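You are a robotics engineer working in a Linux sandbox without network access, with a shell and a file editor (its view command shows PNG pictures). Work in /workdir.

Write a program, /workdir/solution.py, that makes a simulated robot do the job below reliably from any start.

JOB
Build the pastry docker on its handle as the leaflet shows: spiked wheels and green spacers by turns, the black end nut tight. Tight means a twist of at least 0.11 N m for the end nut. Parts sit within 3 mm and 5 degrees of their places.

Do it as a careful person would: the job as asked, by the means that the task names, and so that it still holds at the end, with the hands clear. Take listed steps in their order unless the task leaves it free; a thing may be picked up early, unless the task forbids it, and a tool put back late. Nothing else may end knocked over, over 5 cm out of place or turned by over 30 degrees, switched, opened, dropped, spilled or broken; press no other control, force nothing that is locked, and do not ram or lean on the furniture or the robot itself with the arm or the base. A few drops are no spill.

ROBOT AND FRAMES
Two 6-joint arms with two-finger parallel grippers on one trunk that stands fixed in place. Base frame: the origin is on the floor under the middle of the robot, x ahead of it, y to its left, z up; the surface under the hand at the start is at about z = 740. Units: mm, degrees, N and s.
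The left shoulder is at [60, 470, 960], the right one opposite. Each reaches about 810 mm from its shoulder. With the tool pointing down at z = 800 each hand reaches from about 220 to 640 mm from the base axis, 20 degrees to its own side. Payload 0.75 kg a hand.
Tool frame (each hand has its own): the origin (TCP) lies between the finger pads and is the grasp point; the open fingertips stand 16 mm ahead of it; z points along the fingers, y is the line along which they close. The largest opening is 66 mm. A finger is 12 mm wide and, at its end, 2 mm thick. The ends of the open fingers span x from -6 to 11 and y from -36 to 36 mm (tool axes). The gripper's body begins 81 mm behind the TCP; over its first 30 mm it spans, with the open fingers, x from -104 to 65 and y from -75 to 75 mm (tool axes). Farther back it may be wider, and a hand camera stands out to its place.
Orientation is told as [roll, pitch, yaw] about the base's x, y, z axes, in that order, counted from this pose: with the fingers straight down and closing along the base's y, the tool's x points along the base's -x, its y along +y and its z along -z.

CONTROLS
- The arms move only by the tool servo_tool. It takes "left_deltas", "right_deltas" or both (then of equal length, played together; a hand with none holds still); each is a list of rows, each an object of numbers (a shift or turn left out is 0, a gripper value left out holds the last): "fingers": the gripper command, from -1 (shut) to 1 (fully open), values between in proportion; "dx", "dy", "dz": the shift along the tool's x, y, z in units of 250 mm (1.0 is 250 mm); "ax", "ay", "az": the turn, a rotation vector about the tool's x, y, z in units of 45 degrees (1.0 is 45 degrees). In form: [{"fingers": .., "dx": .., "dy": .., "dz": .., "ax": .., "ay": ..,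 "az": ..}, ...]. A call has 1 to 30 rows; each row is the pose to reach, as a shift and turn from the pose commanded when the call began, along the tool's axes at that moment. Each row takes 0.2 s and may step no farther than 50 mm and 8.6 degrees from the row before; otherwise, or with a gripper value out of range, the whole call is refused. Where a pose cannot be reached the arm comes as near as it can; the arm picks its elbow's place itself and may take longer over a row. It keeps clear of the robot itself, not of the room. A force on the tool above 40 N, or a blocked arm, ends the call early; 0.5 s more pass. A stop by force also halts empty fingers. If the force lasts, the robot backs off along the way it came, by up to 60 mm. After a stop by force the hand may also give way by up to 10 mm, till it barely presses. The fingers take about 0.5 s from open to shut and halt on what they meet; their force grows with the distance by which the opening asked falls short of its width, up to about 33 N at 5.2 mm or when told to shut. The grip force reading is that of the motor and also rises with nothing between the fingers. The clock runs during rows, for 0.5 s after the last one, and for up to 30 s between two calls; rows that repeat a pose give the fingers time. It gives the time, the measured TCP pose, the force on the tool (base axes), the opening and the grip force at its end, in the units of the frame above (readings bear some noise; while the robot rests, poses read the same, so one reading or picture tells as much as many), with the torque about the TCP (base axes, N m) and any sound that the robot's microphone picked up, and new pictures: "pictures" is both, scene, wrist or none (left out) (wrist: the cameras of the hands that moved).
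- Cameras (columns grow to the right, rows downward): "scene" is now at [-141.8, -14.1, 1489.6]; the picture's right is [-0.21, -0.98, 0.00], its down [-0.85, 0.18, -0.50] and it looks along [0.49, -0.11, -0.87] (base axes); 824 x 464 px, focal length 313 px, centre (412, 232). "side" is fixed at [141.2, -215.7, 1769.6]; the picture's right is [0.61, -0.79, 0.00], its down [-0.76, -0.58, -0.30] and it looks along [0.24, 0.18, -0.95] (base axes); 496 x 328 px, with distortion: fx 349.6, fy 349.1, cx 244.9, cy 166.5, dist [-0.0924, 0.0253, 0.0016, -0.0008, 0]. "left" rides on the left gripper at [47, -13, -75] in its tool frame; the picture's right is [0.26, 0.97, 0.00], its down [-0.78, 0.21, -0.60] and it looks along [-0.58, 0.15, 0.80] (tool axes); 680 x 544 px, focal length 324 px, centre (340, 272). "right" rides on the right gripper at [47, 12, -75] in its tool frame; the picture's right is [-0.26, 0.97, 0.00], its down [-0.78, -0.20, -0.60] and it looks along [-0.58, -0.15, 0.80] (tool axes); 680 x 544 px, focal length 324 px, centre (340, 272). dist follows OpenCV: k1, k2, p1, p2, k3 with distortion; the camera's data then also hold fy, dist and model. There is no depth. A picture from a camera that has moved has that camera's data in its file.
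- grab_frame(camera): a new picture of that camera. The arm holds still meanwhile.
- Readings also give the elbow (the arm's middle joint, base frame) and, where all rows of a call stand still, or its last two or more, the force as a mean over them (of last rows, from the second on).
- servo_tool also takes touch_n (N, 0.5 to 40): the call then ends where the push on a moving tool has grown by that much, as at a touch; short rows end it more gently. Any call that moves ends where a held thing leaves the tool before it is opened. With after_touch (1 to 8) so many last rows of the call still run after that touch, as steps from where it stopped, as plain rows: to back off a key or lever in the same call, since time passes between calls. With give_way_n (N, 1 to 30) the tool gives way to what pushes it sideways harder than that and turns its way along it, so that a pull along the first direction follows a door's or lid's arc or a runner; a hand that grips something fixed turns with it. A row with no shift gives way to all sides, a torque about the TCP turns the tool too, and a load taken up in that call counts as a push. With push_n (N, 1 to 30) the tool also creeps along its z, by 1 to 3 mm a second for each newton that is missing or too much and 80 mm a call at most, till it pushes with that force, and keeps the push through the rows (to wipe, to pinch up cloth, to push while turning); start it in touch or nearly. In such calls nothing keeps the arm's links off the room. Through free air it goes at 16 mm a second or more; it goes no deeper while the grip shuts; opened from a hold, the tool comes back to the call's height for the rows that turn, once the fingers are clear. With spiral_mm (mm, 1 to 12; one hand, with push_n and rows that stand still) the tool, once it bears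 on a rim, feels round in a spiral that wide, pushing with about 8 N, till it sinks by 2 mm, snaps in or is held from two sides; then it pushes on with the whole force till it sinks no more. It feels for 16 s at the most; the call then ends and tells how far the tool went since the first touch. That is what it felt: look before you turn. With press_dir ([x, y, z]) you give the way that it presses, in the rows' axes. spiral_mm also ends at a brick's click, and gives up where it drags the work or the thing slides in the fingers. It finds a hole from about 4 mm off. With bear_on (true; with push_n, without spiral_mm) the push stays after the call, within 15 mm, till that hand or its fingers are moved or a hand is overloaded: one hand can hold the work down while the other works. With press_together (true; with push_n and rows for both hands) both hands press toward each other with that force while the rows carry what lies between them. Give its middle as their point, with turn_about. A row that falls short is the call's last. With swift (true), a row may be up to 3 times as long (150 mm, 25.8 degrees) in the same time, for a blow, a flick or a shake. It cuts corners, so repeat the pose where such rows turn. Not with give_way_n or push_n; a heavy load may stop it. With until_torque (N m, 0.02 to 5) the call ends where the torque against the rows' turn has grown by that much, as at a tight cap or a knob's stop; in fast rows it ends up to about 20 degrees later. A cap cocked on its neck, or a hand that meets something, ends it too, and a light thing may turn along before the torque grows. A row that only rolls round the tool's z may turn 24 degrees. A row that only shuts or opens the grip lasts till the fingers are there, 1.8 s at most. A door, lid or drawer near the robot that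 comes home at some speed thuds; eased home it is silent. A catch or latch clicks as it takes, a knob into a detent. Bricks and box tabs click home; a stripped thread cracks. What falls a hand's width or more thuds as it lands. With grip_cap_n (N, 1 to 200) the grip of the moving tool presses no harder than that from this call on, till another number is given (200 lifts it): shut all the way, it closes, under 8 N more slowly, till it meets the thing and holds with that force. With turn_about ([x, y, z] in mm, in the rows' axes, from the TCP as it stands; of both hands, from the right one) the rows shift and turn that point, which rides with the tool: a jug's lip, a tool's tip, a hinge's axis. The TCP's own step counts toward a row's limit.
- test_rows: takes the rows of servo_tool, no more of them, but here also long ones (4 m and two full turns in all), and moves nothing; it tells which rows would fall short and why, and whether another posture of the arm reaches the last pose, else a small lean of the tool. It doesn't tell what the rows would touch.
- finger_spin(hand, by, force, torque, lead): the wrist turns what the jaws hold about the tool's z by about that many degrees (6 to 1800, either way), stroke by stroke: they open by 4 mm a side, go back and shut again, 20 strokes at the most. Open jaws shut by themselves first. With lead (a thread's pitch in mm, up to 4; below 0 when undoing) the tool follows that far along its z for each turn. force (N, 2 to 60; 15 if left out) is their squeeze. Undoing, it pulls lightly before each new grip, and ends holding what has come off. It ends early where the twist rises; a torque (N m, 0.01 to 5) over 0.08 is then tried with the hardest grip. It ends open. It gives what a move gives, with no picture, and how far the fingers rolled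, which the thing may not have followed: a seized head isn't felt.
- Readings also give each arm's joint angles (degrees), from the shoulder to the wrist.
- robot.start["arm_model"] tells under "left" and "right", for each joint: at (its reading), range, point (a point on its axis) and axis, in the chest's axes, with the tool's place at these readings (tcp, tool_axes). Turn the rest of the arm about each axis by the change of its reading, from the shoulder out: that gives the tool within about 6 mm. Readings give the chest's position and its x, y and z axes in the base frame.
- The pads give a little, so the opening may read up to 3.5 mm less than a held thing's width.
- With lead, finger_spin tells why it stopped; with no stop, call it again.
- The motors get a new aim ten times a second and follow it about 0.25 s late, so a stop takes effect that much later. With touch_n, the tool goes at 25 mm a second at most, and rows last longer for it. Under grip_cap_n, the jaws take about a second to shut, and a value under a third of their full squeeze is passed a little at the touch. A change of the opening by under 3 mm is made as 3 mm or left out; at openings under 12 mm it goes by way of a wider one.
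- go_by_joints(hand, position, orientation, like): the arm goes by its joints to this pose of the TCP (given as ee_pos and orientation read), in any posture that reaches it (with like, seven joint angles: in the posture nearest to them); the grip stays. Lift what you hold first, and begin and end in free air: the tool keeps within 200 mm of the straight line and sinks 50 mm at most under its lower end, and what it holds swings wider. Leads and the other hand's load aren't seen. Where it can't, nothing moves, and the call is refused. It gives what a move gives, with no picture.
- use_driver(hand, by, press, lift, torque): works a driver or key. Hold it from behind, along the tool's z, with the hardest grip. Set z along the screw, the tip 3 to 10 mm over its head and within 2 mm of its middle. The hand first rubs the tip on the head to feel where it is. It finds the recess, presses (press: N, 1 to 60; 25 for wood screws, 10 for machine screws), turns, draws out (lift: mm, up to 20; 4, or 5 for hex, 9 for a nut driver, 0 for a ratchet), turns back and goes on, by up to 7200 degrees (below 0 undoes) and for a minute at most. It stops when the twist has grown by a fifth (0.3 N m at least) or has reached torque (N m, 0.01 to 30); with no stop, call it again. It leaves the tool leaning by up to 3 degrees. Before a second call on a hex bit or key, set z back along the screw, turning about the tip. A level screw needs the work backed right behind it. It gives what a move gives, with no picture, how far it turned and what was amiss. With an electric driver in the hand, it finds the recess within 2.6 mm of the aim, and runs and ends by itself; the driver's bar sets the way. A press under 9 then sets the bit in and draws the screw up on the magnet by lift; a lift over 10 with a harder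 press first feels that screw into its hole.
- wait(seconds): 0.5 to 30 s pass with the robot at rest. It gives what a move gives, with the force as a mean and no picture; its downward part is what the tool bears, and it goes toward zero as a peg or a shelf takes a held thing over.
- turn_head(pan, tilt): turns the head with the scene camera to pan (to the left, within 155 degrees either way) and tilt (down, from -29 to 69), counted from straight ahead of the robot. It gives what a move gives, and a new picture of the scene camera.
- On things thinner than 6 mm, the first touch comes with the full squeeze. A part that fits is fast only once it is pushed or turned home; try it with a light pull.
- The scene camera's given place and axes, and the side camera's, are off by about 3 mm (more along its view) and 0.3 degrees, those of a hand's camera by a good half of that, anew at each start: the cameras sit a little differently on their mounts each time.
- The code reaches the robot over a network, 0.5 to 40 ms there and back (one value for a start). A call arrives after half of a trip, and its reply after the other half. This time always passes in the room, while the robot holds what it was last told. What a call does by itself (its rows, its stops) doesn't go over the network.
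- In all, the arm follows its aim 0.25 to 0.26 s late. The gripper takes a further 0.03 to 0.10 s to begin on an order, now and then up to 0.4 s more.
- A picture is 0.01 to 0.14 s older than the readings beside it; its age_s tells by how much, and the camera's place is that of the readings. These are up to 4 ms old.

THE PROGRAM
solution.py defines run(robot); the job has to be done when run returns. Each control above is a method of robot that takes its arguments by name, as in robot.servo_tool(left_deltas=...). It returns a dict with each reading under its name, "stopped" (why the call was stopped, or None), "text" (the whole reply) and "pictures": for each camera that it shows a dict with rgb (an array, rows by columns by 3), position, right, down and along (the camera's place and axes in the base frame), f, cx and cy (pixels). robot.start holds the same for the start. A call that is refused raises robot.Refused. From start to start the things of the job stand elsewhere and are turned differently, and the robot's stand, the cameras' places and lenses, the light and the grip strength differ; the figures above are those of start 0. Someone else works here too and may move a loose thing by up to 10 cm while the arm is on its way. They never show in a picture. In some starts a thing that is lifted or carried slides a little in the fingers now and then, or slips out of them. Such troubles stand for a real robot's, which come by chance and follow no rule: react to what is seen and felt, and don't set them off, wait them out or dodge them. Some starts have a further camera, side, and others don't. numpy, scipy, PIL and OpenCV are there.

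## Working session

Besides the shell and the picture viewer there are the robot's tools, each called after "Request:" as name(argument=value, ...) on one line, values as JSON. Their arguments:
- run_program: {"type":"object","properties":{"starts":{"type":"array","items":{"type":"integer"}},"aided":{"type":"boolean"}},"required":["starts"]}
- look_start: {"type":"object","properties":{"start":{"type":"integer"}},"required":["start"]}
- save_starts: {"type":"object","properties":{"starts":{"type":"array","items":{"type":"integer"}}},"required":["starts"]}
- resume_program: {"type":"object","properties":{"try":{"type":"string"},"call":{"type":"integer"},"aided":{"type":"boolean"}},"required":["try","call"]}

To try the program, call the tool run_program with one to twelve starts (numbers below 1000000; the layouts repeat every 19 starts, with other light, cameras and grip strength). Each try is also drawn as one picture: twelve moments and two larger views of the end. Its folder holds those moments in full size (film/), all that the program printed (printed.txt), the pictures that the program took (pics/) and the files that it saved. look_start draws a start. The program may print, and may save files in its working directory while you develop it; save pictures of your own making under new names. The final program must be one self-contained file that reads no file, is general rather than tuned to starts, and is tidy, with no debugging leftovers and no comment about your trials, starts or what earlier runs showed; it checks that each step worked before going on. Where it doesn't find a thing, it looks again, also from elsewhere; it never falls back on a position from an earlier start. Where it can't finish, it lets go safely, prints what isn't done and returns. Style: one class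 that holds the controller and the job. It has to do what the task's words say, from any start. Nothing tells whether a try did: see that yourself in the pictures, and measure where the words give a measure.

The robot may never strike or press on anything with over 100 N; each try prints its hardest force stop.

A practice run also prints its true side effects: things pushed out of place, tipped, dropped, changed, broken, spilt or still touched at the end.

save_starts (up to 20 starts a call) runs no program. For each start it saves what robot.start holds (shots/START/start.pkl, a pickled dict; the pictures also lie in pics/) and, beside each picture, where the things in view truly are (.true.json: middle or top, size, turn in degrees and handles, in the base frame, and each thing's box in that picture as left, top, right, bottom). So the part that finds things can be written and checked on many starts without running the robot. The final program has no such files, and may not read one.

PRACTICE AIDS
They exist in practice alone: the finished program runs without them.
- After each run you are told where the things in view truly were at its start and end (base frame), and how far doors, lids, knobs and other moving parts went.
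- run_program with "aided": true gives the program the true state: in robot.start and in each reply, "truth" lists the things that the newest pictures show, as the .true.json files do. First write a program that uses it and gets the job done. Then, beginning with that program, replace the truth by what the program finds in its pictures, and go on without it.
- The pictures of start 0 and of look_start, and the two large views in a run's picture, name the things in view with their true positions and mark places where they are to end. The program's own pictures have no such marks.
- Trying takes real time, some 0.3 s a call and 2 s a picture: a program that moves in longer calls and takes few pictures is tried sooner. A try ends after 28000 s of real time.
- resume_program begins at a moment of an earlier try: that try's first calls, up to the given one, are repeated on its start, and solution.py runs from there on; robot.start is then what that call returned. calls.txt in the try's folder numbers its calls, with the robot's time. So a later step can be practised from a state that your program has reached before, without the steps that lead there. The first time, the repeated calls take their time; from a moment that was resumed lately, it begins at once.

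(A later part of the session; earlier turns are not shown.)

Request:
run_program(starts=[1000,1001,1002,1003,1004,1005,1006,1007,1008,1009,1010,1011])

```text
start 1000: the program ran to its end; ended at 548 s after 382 calls; force stops 0; side effects: none; picture: runs/030_start1000/film.png
truly, at the start (base frame, mm): spiked wheel middle [222.0, 10.0, 745.0], turned -118.0 degrees; green spacer middle [207.0, -103.0, 745.0], turned 167.0 degrees; spiked wheel middle [228.0, 158.0, 745.0], turned -34.0 degrees; green spacer middle [295.0, -184.0, 745.0], turned -124.0 degrees; spiked wheel middle [329.0, 18.0, 745.0], turned -55.0 degrees; green spacer middle [311.0, -247.0, 745.0], turned -3.0 degrees; spiked wheel middle [443.0, 202.0, 745.0], turned -150.0 degrees; green spacer middle [391.0, -208.0, 745.0], turned -98.0 degrees; spiked wheel middle [440.0, 47.0, 745.0], turned 108.0 degrees; end nut middle [450.0, -193.0, 748.0], turned -99.0 degrees; docker handle middle [358.0, -89.0, 812.0], turned -96.0 degrees; screw spindle middle [401.0, 379.0, 774.0], turned -96.0 degrees; large thumb nut middle [279.0, 361.0, 748.0], turned -96.0 degrees; spindle block middle [401.0, 379.0, 757.0], turned -96.0 degrees; docker leaflet middle [656.0, -35.0, 873.0], turned -89.0 degrees; large thumb nut middle [285.0, 421.0, 748.0], turned -96.0 degrees
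truly, at the end (base frame, mm): spiked wheel middle [275.0, -81.0, 858.0], turned -109.0 degrees; green spacer middle [275.0, -81.0, 848.0], turned 163.0 degrees; spiked wheel middle [275.0, -81.0, 819.0], turned -45.0 degrees; green spacer middle [275.0, -81.0, 789.0], turned -116.0 degrees; spiked wheel middle [275.0, -80.0, 779.0], turned -37.0 degrees; spiked wheel middle [275.0, -81.0, 838.0], turned -138.0 degrees; spiked wheel middle [275.0, -81.0, 799.0], turned 109.0 degrees; end nut middle [275.0, -81.0, 874.0], turned -11.0 degrees; large thumb nut middle [279.0, 361.0, 748.0], turned -96.0 degrees; screw spindle middle [401.0, 379.0, 774.0], turned -96.0 degrees; large thumb nut middle [285.0, 421.0, 748.0], turned -96.0 degrees; spindle block middle [401.0, 379.0, 757.0], turned -96.0 degrees; wooden tin lid middle [253.0, -502.0, 760.0], turned -96.0 degrees; docker handle middle [359.0, -89.0, 812.0], turned -96.0 degrees; press bridge middle [243.0, 555.0, 749.0], turned -96.0 degrees; press stand middle [379.0, 562.0, 820.0], turned -96.0 degrees
Setback: the wheel is not where it was seen.
The docker is built; its nut bore a twist of 0.24 N m.

start 1001: the program ran to its end; ended at 437 s after 322 calls; force stops 0; side effects: none; picture: runs/030_start1001/film.png
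truly, at the start (base frame, mm): spiked wheel middle [258.0, -36.0, 745.0], turned -72.0 degrees; green spacer middle [327.0, -222.0, 745.0], turned 151.0 degrees; spiked wheel middle [241.0, 76.0, 745.0], turned -65.0 degrees; green spacer middle [324.0, -272.0, 745.0], turned 27.0 degrees; spiked wheel middle [343.0, 19.0, 745.0], turned 34.0 degrees; green spacer middle [334.0, -168.0, 745.0], turned 145.0 degrees; spiked wheel middle [493.0, 187.0, 745.0], turned 43.0 degrees; green spacer middle [585.0, -242.0, 745.0], turned -164.0 degrees; spiked wheel middle [518.0, 51.0, 745.0], turned -97.0 degrees; end nut middle [511.0, -154.0, 748.0], turned 149.0 degrees; docker handle middle [440.0, -81.0, 812.0], turned -83.0 degrees; screw spindle middle [381.0, 385.0, 774.0], turned -83.0 degrees; large thumb nut middle [265.0, 341.0, 748.0], turned -83.0 degrees; spindle block middle [381.0, 385.0, 757.0], turned -83.0 degrees; large thumb nut middle [258.0, 401.0, 748.0], turned -83.0 degrees; docker leaflet middle [727.0, 4.0, 873.0], turned -79.0 degrees
truly, at the end (base frame, mm): spiked wheel middle [355.0, -91.0, 779.0], turned -53.0 degrees; green spacer middle [355.0, -91.0, 809.0], turned -180.0 degrees; spiked wheel middle [355.0, -91.0, 818.0], turned -20.0 degrees; spiked wheel middle [355.0, -91.0, 799.0], turned 70.0 degrees; spiked wheel middle [355.0, -91.0, 858.0], turned 78.0 degrees; green spacer middle [355.0, -91.0, 848.0], turned -21.0 degrees; spiked wheel middle [355.0, -91.0, 838.0], turned -89.0 degrees; end nut middle [355.0, -91.0, 874.0], turned -89.0 degrees; screw spindle middle [381.0, 385.0, 774.0], turned -83.0 degrees; large thumb nut middle [265.0, 341.0, 748.0], turned -83.0 degrees; large thumb nut middle [258.0, 401.0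, 748.0], turned -83.0 degrees; spindle block middle [381.0, 385.0, 757.0], turned -83.0 degrees; press bridge middle [188.0, 523.0, 749.0], turned -83.0 degrees; press stand middle [320.0, 559.0, 820.0], turned -83.0 degrees; wooden tin lid middle [426.0, -507.0, 760.0], turned -83.0 degrees; docker handle middle [439.0, -81.0, 812.0], turned -84.0 degrees
The docker is built; its nut bore a twist of 0.17 N m.

start 1002: the program ran to its end; ended at 418 s after 317 calls; force stops 0; side effects: none; picture: runs/030_start1002/film.png
truly, at the start (base frame, mm): spiked wheel middle [282.0, -84.0, 745.0], turned -73.0 degrees; green spacer middle [327.0, -242.0, 745.0], turned 60.0 degrees; spiked wheel middle [368.0, 8.0, 745.0], turned -89.0 degrees; green spacer middle [383.0, -289.0, 745.0], turned -11.0 degrees; spiked wheel middle [422.0, -81.0, 745.0], turned -51.0 degrees; green spacer middle [472.0, -259.0, 745.0], turned -163.0 degrees; spiked wheel middle [396.0, 110.0, 745.0], turned 33.0 degrees; green spacer middle [396.0, -411.0, 745.0], turned -27.0 degrees; spiked wheel middle [455.0, 28.0, 745.0], turned -180.0 degrees; end nut middle [519.0, -271.0, 748.0], turned -40.0 degrees; docker handle middle [472.0, -178.0, 812.0], turned -87.0 degrees; large thumb nut middle [327.0, 256.0, 748.0], turned -87.0 degrees; screw spindle middle [446.0, 292.0, 774.0], turned -87.0 degrees; large thumb nut middle [325.0, 316.0, 748.0], turned -87.0 degrees; spindle block middle [446.0, 292.0, 757.0], turned -87.0 degrees; press bridge middle [264.0, 443.0, 749.0], turned -87.0 degrees
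truly, at the end (base frame, mm): spiked wheel middle [386.0, -181.0, 818.0], turned -60.0 degrees; green spacer middle [386.0, -182.0, 789.0], turned 81.0 degrees; spiked wheel middle [386.0, -182.0, 799.0], turned -57.0 degrees; green spacer middle [386.0, -182.0, 809.0], turned 4.0 degrees; spiked wheel middle [386.0, -182.0, 779.0], turned -29.0 degrees; green spacer middle [386.0, -182.0, 848.0], turned -86.0 degrees; spiked wheel middle [386.0, -182.0, 838.0], turned 62.0 degrees; green spacer middle [386.0, -182.0, 828.0], turned -9.0 degrees; spiked wheel middle [386.0, -182.0, 858.0], turned -177.0 degrees; end nut middle [387.0, -182.0, 874.0], turned 119.0 degrees; large thumb nut middle [325.0, 316.0, 748.0], turned -87.0 degrees; large thumb nut middle [327.0, 256.0, 748.0], turned -87.0 degrees; press bridge middle [264.0, 443.0, 749.0], turned -87.0 degrees; screw spindle middle [446.0, 292.0, 774.0], turned -87.0 degrees; press stand middle [398.0, 469.0, 820.0], turned -87.0 degrees; spindle block middle [446.0, 292.0, 757.0], turned -87.0 degrees
The docker is built; its nut bore a twist of 0.29 N m.

start 1003: the program ran to its end; ended at 428 s after 322 calls; force stops 0; side effects: none; picture: runs/030_start1003/film.png
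truly, at the start (base frame, mm): spiked wheel middle [283.0, -83.0, 745.0], turned -107.0 degrees; green spacer middle [371.0, -270.0, 745.0], turned -149.0 degrees; spiked wheel middle [290.0, 58.0, 745.0], turned -58.0 degrees; green spacer middle [346.0, -227.0, 745.0], turned -120.0 degrees; spiked wheel middle [405.0, -11.0, 745.0], turned -175.0 degrees; green spacer middle [474.0, -63.0, 745.0], turned -154.0 degrees; spiked wheel middle [489.0, 168.0, 745.0], turned 14.0 degrees; green spacer middle [250.0, -210.0, 745.0], turned -148.0 degrees; spiked wheel middle [496.0, 1.0, 745.0], turned 123.0 degrees; end nut middle [473.0, -250.0, 748.0], turned -34.0 degrees; large thumb nut middle [348.0, 314.0, 748.0], turned -94.0 degrees; screw spindle middle [470.0, 336.0, 774.0], turned -94.0 degrees; docker handle middle [444.0, -133.0, 812.0], turned -94.0 degrees; large thumb nut middle [352.0, 374.0, 748.0], turned -94.0 degrees; spindle block middle [470.0, 336.0, 757.0], turned -94.0 degrees; press bridge middle [305.0, 507.0, 749.0], turned -94.0 degrees
truly, at the end (base frame, mm): spiked wheel middle [360.0, -127.0, 779.0], turned -95.0 degrees; green spacer middle [360.0, -127.0, 809.0], turned -136.0 degrees; spiked wheel middle [360.0, -127.0, 818.0], turned -31.0 degrees; green spacer middle [360.0, -127.0, 789.0], turned -98.0 degrees; spiked wheel middle [360.0, -127.0, 799.0], turned -151.0 degrees; green spacer middle [360.0, -126.0, 848.0], turned -69.0 degrees; spiked wheel middle [360.0, -126.0, 838.0], turned 25.0 degrees; green spacer middle [360.0, -127.0, 828.0], turned -125.0 degrees; spiked wheel middle [360.0, -126.0, 858.0], turned 105.0 degrees; end nut middle [361.0, -126.0, 874.0], turned 163.0 degrees; large thumb nut middle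 [348.0, 314.0, 748.0], turned -94.0 degrees; large thumb nut middle [352.0, 374.0, 748.0], turned -94.0 degrees; screw spindle middle [470.0, 336.0, 774.0], turned -94.0 degrees; press bridge middle [305.0, 507.0, 749.0], turned -94.0 degrees; spindle block middle [470.0, 336.0, 757.0], turned -94.0 degrees; docker handle middle [444.0, -133.0, 812.0], turned -94.0 degrees
Setback: the spacer is not where it was seen.
The docker is built; its nut bore a twist of 0.17 N m.

start 1004: the program ran to its end; ended at 458 s after 342 calls; force stops 0; side effects: none; picture: runs/030_start1004/film.png
truly, at the start (base frame, mm): spiked wheel middle [268.0, -102.0, 745.0], turned -61.0 degrees; green spacer middle [379.0, -249.0, 745.0], turned 115.0 degrees; spiked wheel middle [319.0, 71.0, 745.0], turned -76.0 degrees; green spacer middle [301.0, -260.0, 745.0], turned -94.0 degrees; spiked wheel middle [400.0, -19.0, 745.0], turned 97.0 degrees; green spacer middle [496.0, -350.0, 745.0], turned 146.0 degrees; spiked wheel middle [550.0, 107.0, 745.0], turned -26.0 degrees; green spacer middle [290.0, -349.0, 745.0], turned -22.0 degrees; spiked wheel middle [520.0, 8.0, 745.0], turned 7.0 degrees; end nut middle [485.0, -227.0, 748.0], turned 22.0 degrees; docker handle middle [462.0, -135.0, 812.0], turned -94.0 degrees; large thumb nut middle [366.0, 312.0, 748.0], turned -94.0 degrees; screw spindle middle [487.0, 334.0, 774.0], turned -94.0 degrees; large thumb nut middle [370.0, 372.0, 748.0], turned -94.0 degrees
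truly, at the end (base frame, mm): spiked wheel middle [377.0, -129.0, 799.0], turned -64.0 degrees; green spacer middle [377.0, -128.0, 848.0], turned 123.0 degrees; spiked wheel middle [377.0, -129.0, 818.0], turned -47.0 degrees; green spacer middle [377.0, -128.0, 828.0], turned -144.0 degrees; spiked wheel middle [377.0, -129.0, 779.0], turned 116.0 degrees; green spacer middle [377.0, -129.0, 789.0], turned 124.0 degrees; spiked wheel middle [377.0, -128.0, 838.0], turned -3.0 degrees; green spacer middle [377.0, -129.0, 809.0], turned -13.0 degrees; spiked wheel middle [377.0, -128.0, 858.0], turned 21.0 degrees; end nut middle [378.0, -128.0, 874.0], turned 168.0 degrees; large thumb nut middle [366.0, 312.0, 748.0], turned -94.0 degrees; large thumb nut middle [370.0, 372.0, 748.0], turned -94.0 degrees; screw spindle middle [487.0, 334.0, 774.0], turned -94.0 degrees; press bridge middle [323.0, 505.0, 749.0], turned -94.0 degrees; spindle block middle [487.0, 334.0, 757.0], turned -94.0 degrees; wooden tin lid middle [371.0, -551.0, 760.0], turned -94.0 degrees
Setback: the spacer is not where it was seen.
The docker is built; its nut bore a twist of 0.20 N m.

start 1005: the program ran to its end; ended at 465 s after 346 calls; force stops 0; side effects: none; picture: runs/030_start1005/film.png
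truly, at the start (base frame, mm): spiked wheel middle [429.0, 5.0, 745.0], turned -102.0 degrees; green spacer middle [264.0, -258.0, 745.0], turned 178.0 degrees; spiked wheel middle [289.0, 14.0, 745.0], turned -47.0 degrees; green spacer middle [453.0, -381.0, 745.0], turned 76.0 degrees; spiked wheel middle [398.0, -77.0, 745.0], turned 50.0 degrees; green spacer middle [466.0, -313.0, 745.0], turned 160.0 degrees; spiked wheel middle [373.0, 107.0, 745.0], turned 87.0 degrees; green spacer middle [299.0, -370.0, 745.0], turned -125.0 degrees; spiked wheel middle [514.0, -49.0, 745.0], turned 53.0 degrees; end nut middle [480.0, -246.0, 748.0], turned 56.0 degrees; docker handle middle [447.0, -155.0, 812.0], turned -96.0 degrees; large thumb nut middle [370.0, 296.0, 748.0], turned -96.0 degrees; screw spindle middle [493.0, 313.0, 774.0], turned -96.0 degrees; large thumb nut middle [376.0, 355.0, 748.0], turned -96.0 degrees; docker leaflet middle [709.0, -215.0, 873.0], turned -93.0 degrees; spindle block middle [493.0, 313.0, 757.0], turned -96.0 degrees
truly, at the end (base frame, mm): spiked wheel middle [362.0, -146.0, 818.0], turned -100.0 degrees; green spacer middle [362.0, -147.0, 848.0], turned -180.0 degrees; spiked wheel middle [362.0, -146.0, 799.0], turned -41.0 degrees; green spacer middle [362.0, -146.0, 789.0], turned 79.0 degrees; spiked wheel middle [362.0, -146.0, 779.0], turned 139.0 degrees; green spacer middle [362.0, -146.0, 809.0], turned 163.0 degrees; spiked wheel middle [362.0, -146.0, 838.0], turned 75.0 degrees; green spacer middle [362.0, -146.0, 828.0], turned -125.0 degrees; spiked wheel middle [362.0, -147.0, 858.0], turned 48.0 degrees; end nut middle [362.0, -147.0, 874.0], turned -159.0 degrees; large thumb nut middle [376.0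, 355.0, 748.0], turned -96.0 degrees; large thumb nut middle [370.0, 296.0, 748.0], turned -96.0 degrees; press bridge middle [335.0, 490.0, 749.0], turned -96.0 degrees; screw spindle middle [493.0, 313.0, 774.0], turned -96.0 degrees; docker handle middle [446.0, -155.0, 812.0], turned -96.0 degrees; spindle block middle [493.0, 313.0, 757.0], turned -96.0 degrees
Setback: the wheel is not where it was seen.
The docker is built; its nut bore a twist of 0.32 N m.

start 1006: the program ran to its end; ended at 484 s after 354 calls; force stops 0; side effects: none; picture: runs/030_start1006/film.png
truly, at the start (base frame, mm): spiked wheel middle [283.0, -48.0, 745.0], turned -73.0 degrees; green spacer middle [328.0, -119.0, 745.0], turned -22.0 degrees; spiked wheel middle [331.0, 96.0, 745.0], turned -77.0 degrees; green spacer middle [512.0, -324.0, 745.0], turned -54.0 degrees; spiked wheel middle [423.0, 70.0, 745.0], turned -61.0 degrees; green spacer middle [464.0, -187.0, 745.0], turned 32.0 degrees; spiked wheel middle [476.0, 215.0, 745.0], turned 6.0 degrees; green spacer middle [423.0, -230.0, 745.0], turned 93.0 degrees; spiked wheel middle [576.0, 24.0, 745.0], turned 30.0 degrees; end nut middle [526.0, -212.0, 748.0], turned -120.0 degrees; docker handle middle [475.0, -89.0, 812.0], turned -86.0 degrees; large thumb nut middle [323.0, 342.0, 748.0], turned -86.0 degrees; screw spindle middle [441.0, 379.0, 774.0], turned -86.0 degrees; large thumb nut middle [319.0, 402.0, 748.0], turned -86.0 degrees; spindle block middle [441.0, 379.0, 757.0], turned -86.0 degrees
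truly, at the end (base frame, mm): spiked wheel middle [389.0, -95.0, 779.0], turned -56.0 degrees; green spacer middle [389.0, -96.0, 789.0], turned -168.0 degrees; spiked wheel middle [389.0, -97.0, 838.0], turned -59.0 degrees; green spacer middle [389.0, -97.0, 828.0], turned -62.0 degrees; spiked wheel middle [389.0, -96.0, 799.0], turned -56.0 degrees; spiked wheel middle [389.0, -96.0, 818.0], turned 33.0 degrees; spiked wheel middle [389.0, -97.0, 858.0], turned 61.0 degrees; end nut middle [389.0, -98.0, 874.0], turned 82.0 degrees; large thumb nut middle [323.0, 342.0, 748.0], turned -86.0 degrees; large thumb nut middle [319.0, 402.0, 748.0], turned -86.0 degrees; screw spindle middle [441.0, 379.0, 774.0], turned -86.0 degrees; spindle block middle [441.0, 379.0, 757.0], turned -86.0 degrees; press bridge middle [256.0, 528.0, 749.0], turned -86.0 degrees; wooden tin lid middle [438.0, -514.0, 760.0], turned -86.0 degrees; press stand middle [389.0, 557.0, 820.0], turned -86.0 degrees; docker handle middle [473.0, -90.0, 812.0], turned -86.0 degrees
Setback: the wheel is not where it was seen.
The docker is built; its nut bore a twist of 0.17 N m.

start 1007: the program ran to its end; ended at 479 s after 355 calls; force stops 0; side effects: none; picture: runs/030_start1007/film.png
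truly, at the start (base frame, mm): spiked wheel middle [303.0, -153.0, 745.0], turned -118.0 degrees; green spacer middle [451.0, -367.0, 745.0], turned 100.0 degrees; spiked wheel middle [344.0, 59.0, 745.0], turned -77.0 degrees; green spacer middle [265.0, -282.0, 745.0], turned 55.0 degrees; spiked wheel middle [469.0, -26.0, 745.0], turned 113.0 degrees; green spacer middle [462.0, -304.0, 745.0], turned -73.0 degrees; spiked wheel middle [441.0, 111.0, 745.0], turned -141.0 degrees; green spacer middle [381.0, -330.0, 745.0], turned -133.0 degrees; spiked wheel middle [534.0, 80.0, 745.0], turned 93.0 degrees; end nut middle [529.0, -215.0, 748.0], turned -48.0 degrees; docker handle middle [480.0, -140.0, 812.0], turned -86.0 degrees; large thumb nut middle [324.0, 290.0, 748.0], turned -86.0 degrees; screw spindle middle [441.0, 329.0, 774.0], turned -86.0 degrees; large thumb nut middle [319.0, 350.0, 748.0], turned -86.0 degrees; spindle block middle [441.0, 329.0, 757.0], turned -86.0 degrees
truly, at the end (base frame, mm): spiked wheel middle [396.0, -146.0, 779.0], turned -57.0 degrees; green spacer middle [396.0, -146.0, 809.0], turned 145.0 degrees; spiked wheel middle [396.0, -146.0, 799.0], turned -52.0 degrees; green spacer middle [396.0, -145.0, 848.0], turned 80.0 degrees; spiked wheel middle [396.0, -145.0, 858.0], turned 126.0 degrees; green spacer middle [396.0, -146.0, 789.0], turned -52.0 degrees; spiked wheel middle [396.0, -146.0, 818.0], turned -117.0 degrees; green spacer middle [396.0, -146.0, 828.0], turned -114.0 degrees; spiked wheel middle [396.0, -145.0, 838.0], turned 125.0 degrees; end nut middle [396.0, -145.0, 874.0], turned 84.0 degrees; large thumb nut middle [319.0, 350.0, 748.0], turned -86.0 degrees; large thumb nut middle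 [324.0, 290.0, 748.0], turned -86.0 degrees; screw spindle middle [441.0, 329.0, 774.0], turned -86.0 degrees; press bridge middle [255.0, 475.0, 749.0], turned -86.0 degrees; spindle block middle [441.0, 329.0, 757.0], turned -86.0 degrees; press stand middle [388.0, 505.0, 820.0], turned -86.0 degrees
The docker is built; its nut bore a twist of 0.18 N m.

start 1008: the program ran to its end; ended at 482 s after 358 calls; force stops 0; side effects: none; picture: runs/030_start1008/film.png
truly, at the start (base frame, mm): spiked wheel middle [250.0, -32.0, 745.0], turned -128.0 degrees; green spacer middle [291.0, -214.0, 745.0], turned 69.0 degrees; spiked wheel middle [336.0, 144.0, 745.0], turned -43.0 degrees; green spacer middle [339.0, -227.0, 745.0], turned -13.0 degrees; spiked wheel middle [428.0, 4.0, 745.0], turned -111.0 degrees; green spacer middle [510.0, -212.0, 745.0], turned 87.0 degrees; spiked wheel middle [451.0, 118.0, 745.0], turned -16.0 degrees; green spacer middle [238.0, -252.0, 745.0], turned 126.0 degrees; spiked wheel middle [531.0, 45.0, 745.0], turned -87.0 degrees; end nut middle [433.0, -223.0, 748.0], turned -71.0 degrees; docker handle middle [444.0, -118.0, 812.0], turned -95.0 degrees; large thumb nut middle [358.0, 331.0, 748.0], turned -95.0 degrees; screw spindle middle [480.0, 350.0, 774.0], turned -95.0 degrees; large thumb nut middle [363.0, 390.0, 748.0], turned -95.0 degrees; spindle block middle [480.0, 350.0, 757.0], turned -95.0 degrees
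truly, at the end (base frame, mm): spiked wheel middle [361.0, -111.0, 779.0], turned -94.0 degrees; spiked wheel middle [361.0, -110.0, 838.0], turned -36.0 degrees; green spacer middle [361.0, -110.0, 789.0], turned -4.0 degrees; spiked wheel middle [361.0, -110.0, 818.0], turned -96.0 degrees; green spacer middle [361.0, -110.0, 828.0], turned -11.0 degrees; spiked wheel middle [361.0, -110.0, 799.0], turned -9.0 degrees; green spacer middle [361.0, -109.0, 848.0], turned 165.0 degrees; spiked wheel middle [361.0, -109.0, 858.0], turned -67.0 degrees; end nut middle [361.0, -109.0, 874.0], turned 125.0 degrees; large thumb nut middle [358.0, 331.0, 748.0], turned -95.0 degrees; large thumb nut middle [363.0, 390.0, 748.0], turned -95.0 degrees; screw spindle middle [480.0, 350.0, 774.0], turned -95.0 degrees; press bridge middle [319.0, 525.0, 749.0], turned -95.0 degrees; spindle block middle [480.0, 350.0, 757.0], turned -95.0 degrees; wooden tin lid middle [344.0, -532.0, 760.0], turned -95.0 degrees; docker handle middle [445.0, -118.0, 812.0], turned -95.0 degrees
Setback: the wheel is not where it was seen.
The docker is built; its nut bore a twist of 0.23 N m.

start 1009: the program ran to its end; ended at 456 s after 345 calls; force stops 0; side effects: none; picture: runs/030_start1009/film.png
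truly, at the start (base frame, mm): spiked wheel middle [296.0, -36.0, 745.0], turned -126.0 degrees; green spacer middle [298.0, -167.0, 745.0], turned -52.0 degrees; spiked wheel middle [312.0, 86.0, 745.0], turned -66.0 degrees; green spacer middle [396.0, -351.0, 745.0], turned 146.0 degrees; spiked wheel middle [397.0, -31.0, 745.0], turned -52.0 degrees; green spacer middle [352.0, -248.0, 745.0], turned -14.0 degrees; spiked wheel middle [453.0, 63.0, 745.0], turned 112.0 degrees; green spacer middle [398.0, -252.0, 745.0], turned 108.0 degrees; spiked wheel middle [504.0, -44.0, 745.0], turned 39.0 degrees; end nut middle [500.0, -334.0, 748.0], turned 171.0 degrees; docker handle middle [452.0, -156.0, 812.0], turned -95.0 degrees; large thumb nut middle [366.0, 293.0, 748.0], turned -95.0 degrees; screw spindle middle [488.0, 313.0, 774.0], turned -95.0 degrees; large thumb nut middle [371.0, 353.0, 748.0], turned -95.0 degrees; spindle block middle [488.0, 313.0, 757.0], turned -95.0 degrees; docker leaflet middle [688.0, -130.0, 873.0], turned -92.0 degrees
truly, at the end (base frame, mm): spiked wheel middle [367.0, -150.0, 799.0], turned -124.0 degrees; green spacer middle [367.0, -149.0, 789.0], turned -10.0 degrees; spiked wheel middle [367.0, -151.0, 838.0], turned -67.0 degrees; green spacer middle [367.0, -150.0, 828.0], turned 155.0 degrees; spiked wheel middle [367.0, -149.0, 779.0], turned -2.0 degrees; spiked wheel middle [367.0, -150.0, 818.0], turned 115.0 degrees; green spacer middle [367.0, -151.0, 848.0], turned 130.0 degrees; spiked wheel middle [367.0, -151.0, 858.0], turned 53.0 degrees; end nut middle [367.0, -151.0, 874.0], turned 67.0 degrees; large thumb nut middle [371.0, 353.0, 748.0], turned -95.0 degrees; large thumb nut middle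 [366.0, 293.0, 748.0], turned -95.0 degrees; press bridge middle [328.0, 487.0, 749.0], turned -95.0 degrees; screw spindle middle [488.0, 313.0, 774.0], turned -95.0 degrees; docker handle middle [451.0, -156.0, 812.0], turned -94.0 degrees; spindle block middle [488.0, 313.0, 757.0], turned -95.0 degrees; press stand middle [464.0, 496.0, 820.0], turned -95.0 degrees
Setback: the wheel is not where it was seen.
The docker is built; its nut bore a twist of 0.29 N m.

start 1010: the program ran to its end; ended at 514 s after 363 calls; force stops 0; side effects: none; picture: runs/030_start1010/film.png
truly, at the start (base frame, mm): spiked wheel middle [270.0, 73.0, 745.0], turned 0.0 degrees; green spacer middle [331.0, -183.0, 745.0], turned 131.0 degrees; spiked wheel middle [422.0, 190.0, 745.0], turned 22.0 degrees; green spacer middle [394.0, -234.0, 745.0], turned -159.0 degrees; spiked wheel middle [409.0, 11.0, 745.0], turned -179.0 degrees; green spacer middle [288.0, -154.0, 745.0], turned -2.0 degrees; spiked wheel middle [425.0, 97.0, 745.0], turned 58.0 degrees; green spacer middle [258.0, -189.0, 745.0], turned -173.0 degrees; spiked wheel middle [496.0, -31.0, 745.0], turned -97.0 degrees; end nut middle [484.0, -207.0, 748.0], turned -54.0 degrees; docker handle middle [417.0, -102.0, 812.0], turned -97.0 degrees; large thumb nut middle [345.0, 349.0, 748.0], turned -97.0 degrees; docker leaflet middle [682.0, -139.0, 873.0], turned -82.0 degrees; screw spindle middle [468.0, 365.0, 774.0], turned -97.0 degrees; large thumb nut middle [352.0, 409.0, 748.0], turned -97.0 degrees; spindle block middle [468.0, 365.0, 757.0], turned -97.0 degrees
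truly, at the end (base frame, mm): spiked wheel middle [333.0, -93.0, 779.0], turned 22.0 degrees; green spacer middle [332.0, -94.0, 848.0], turned -176.0 degrees; spiked wheel middle [332.0, -94.0, 838.0], turned 21.0 degrees; green spacer middle [332.0, -93.0, 809.0], turned -151.0 degrees; spiked wheel middle [332.0, -94.0, 818.0], turned -8.0 degrees; green spacer middle [333.0, -93.0, 789.0], turned -12.0 degrees; spiked wheel middle [333.0, -93.0, 799.0], turned 52.0 degrees; green spacer middle [332.0, -94.0, 828.0], turned -166.0 degrees; spiked wheel middle [332.0, -95.0, 858.0], turned -39.0 degrees; end nut middle [333.0, -95.0, 874.0], turned 115.0 degrees; large thumb nut middle [345.0, 349.0, 748.0], turned -97.0 degrees; large thumb nut middle [352.0, 409.0, 748.0], turned -97.0 degrees; screw spindle middle [468.0, 365.0, 774.0], turned -97.0 degrees; wooden tin lid middle [305.0, -513.0, 760.0], turned -97.0 degrees; spindle block middle [468.0, 365.0, 757.0], turned -97.0 degrees; press bridge middle [313.0, 544.0, 749.0], turned -97.0 degrees
Setback: the wheel is not where it was seen.
Setback: the wheel is not where it was seen.
The docker is built; its nut bore a twist of 0.32 N m.

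start 1011: the program ran to its end; ended at 473 s after 341 calls; force stops 0; side effects: none; picture: runs/030_start1011/film.png
truly, at the start (base frame, mm): spiked wheel middle [260.0, -52.0, 745.0], turned -60.0 degrees; green spacer middle [286.0, -164.0, 745.0], turned -74.0 degrees; spiked wheel middle [254.0, 50.0, 745.0], turned -56.0 degrees; green spacer middle [307.0, -213.0, 745.0], turned 52.0 degrees; spiked wheel middle [376.0, -19.0, 745.0], turned -58.0 degrees; green spacer middle [526.0, -216.0, 745.0], turned -173.0 degrees; spiked wheel middle [429.0, 156.0, 745.0], turned 26.0 degrees; green spacer middle [332.0, -322.0, 745.0], turned -125.0 degrees; spiked wheel middle [531.0, -21.0, 745.0], turned -111.0 degrees; end nut middle [434.0, -236.0, 748.0], turned 179.0 degrees; docker handle middle [447.0, -134.0, 812.0], turned -84.0 degrees; screw spindle middle [390.0, 332.0, 774.0], turned -84.0 degrees; large thumb nut middle [274.0, 289.0, 748.0], turned -84.0 degrees; spindle block middle [390.0, 332.0, 757.0], turned -84.0 degrees; large thumb nut middle [267.0, 349.0, 748.0], turned -84.0 degrees; press stand middle [330.0, 507.0, 820.0], turned -84.0 degrees
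truly, at the end (base frame, mm): spiked wheel middle [363.0, -143.0, 818.0], turned -24.0 degrees; green spacer middle [363.0, -143.0, 789.0], turned -24.0 degrees; spiked wheel middle [363.0, -143.0, 799.0], turned -24.0 degrees; green spacer middle [363.0, -143.0, 809.0], turned 58.0 degrees; spiked wheel middle [363.0, -143.0, 779.0], turned -24.0 degrees; green spacer middle [363.0, -142.0, 848.0], turned 134.0 degrees; spiked wheel middle [363.0, -142.0, 838.0], turned 36.0 degrees; green spacer middle [363.0, -143.0, 828.0], turned -100.0 degrees; spiked wheel middle [363.0, -142.0, 858.0], turned -83.0 degrees; end nut middle [363.0, -142.0, 874.0], turned 71.0 degrees; screw spindle middle [390.0, 332.0, 774.0], turned -84.0 degrees; large thumb nut middle [267.0, 349.0, 748.0], turned -84.0 degrees; large thumb nut middle [274.0, 289.0, 748.0], turned -84.0 degrees; spindle block middle [390.0, 332.0, 757.0], turned -84.0 degrees; press bridge middle [198.0, 472.0, 749.0], turned -84.0 degrees; press stand middle [330.0, 507.0, 820.0], turned -84.0 degrees
Setback: the wheel is not where it was seen.
The docker is built; its nut bore a twist of 0.29 N m.
```

```bash
cd /workdir && ls runs | tail -15 && wc -l solution.py && grep -n "DEV" solution.py | head; ls runs/030_start1010; cat runs/030_start1010/printed.txt
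```

```text
029_start81
029_start85
029_start88
030_start1000
030_start1001
030_start1002
030_start1003
030_start1004
030_start1005
030_start1006
030_start1007
030_start1008
030_start1009
030_start1010
030_start1011
1369 solution.py
calls.txt
film
film.png
pics
printed.txt
solution.py
Setback: the wheel is not where it was seen.
Setback: the wheel is not where it was seen.
The docker is built; its nut bore a twist of 0.32 N m.
```

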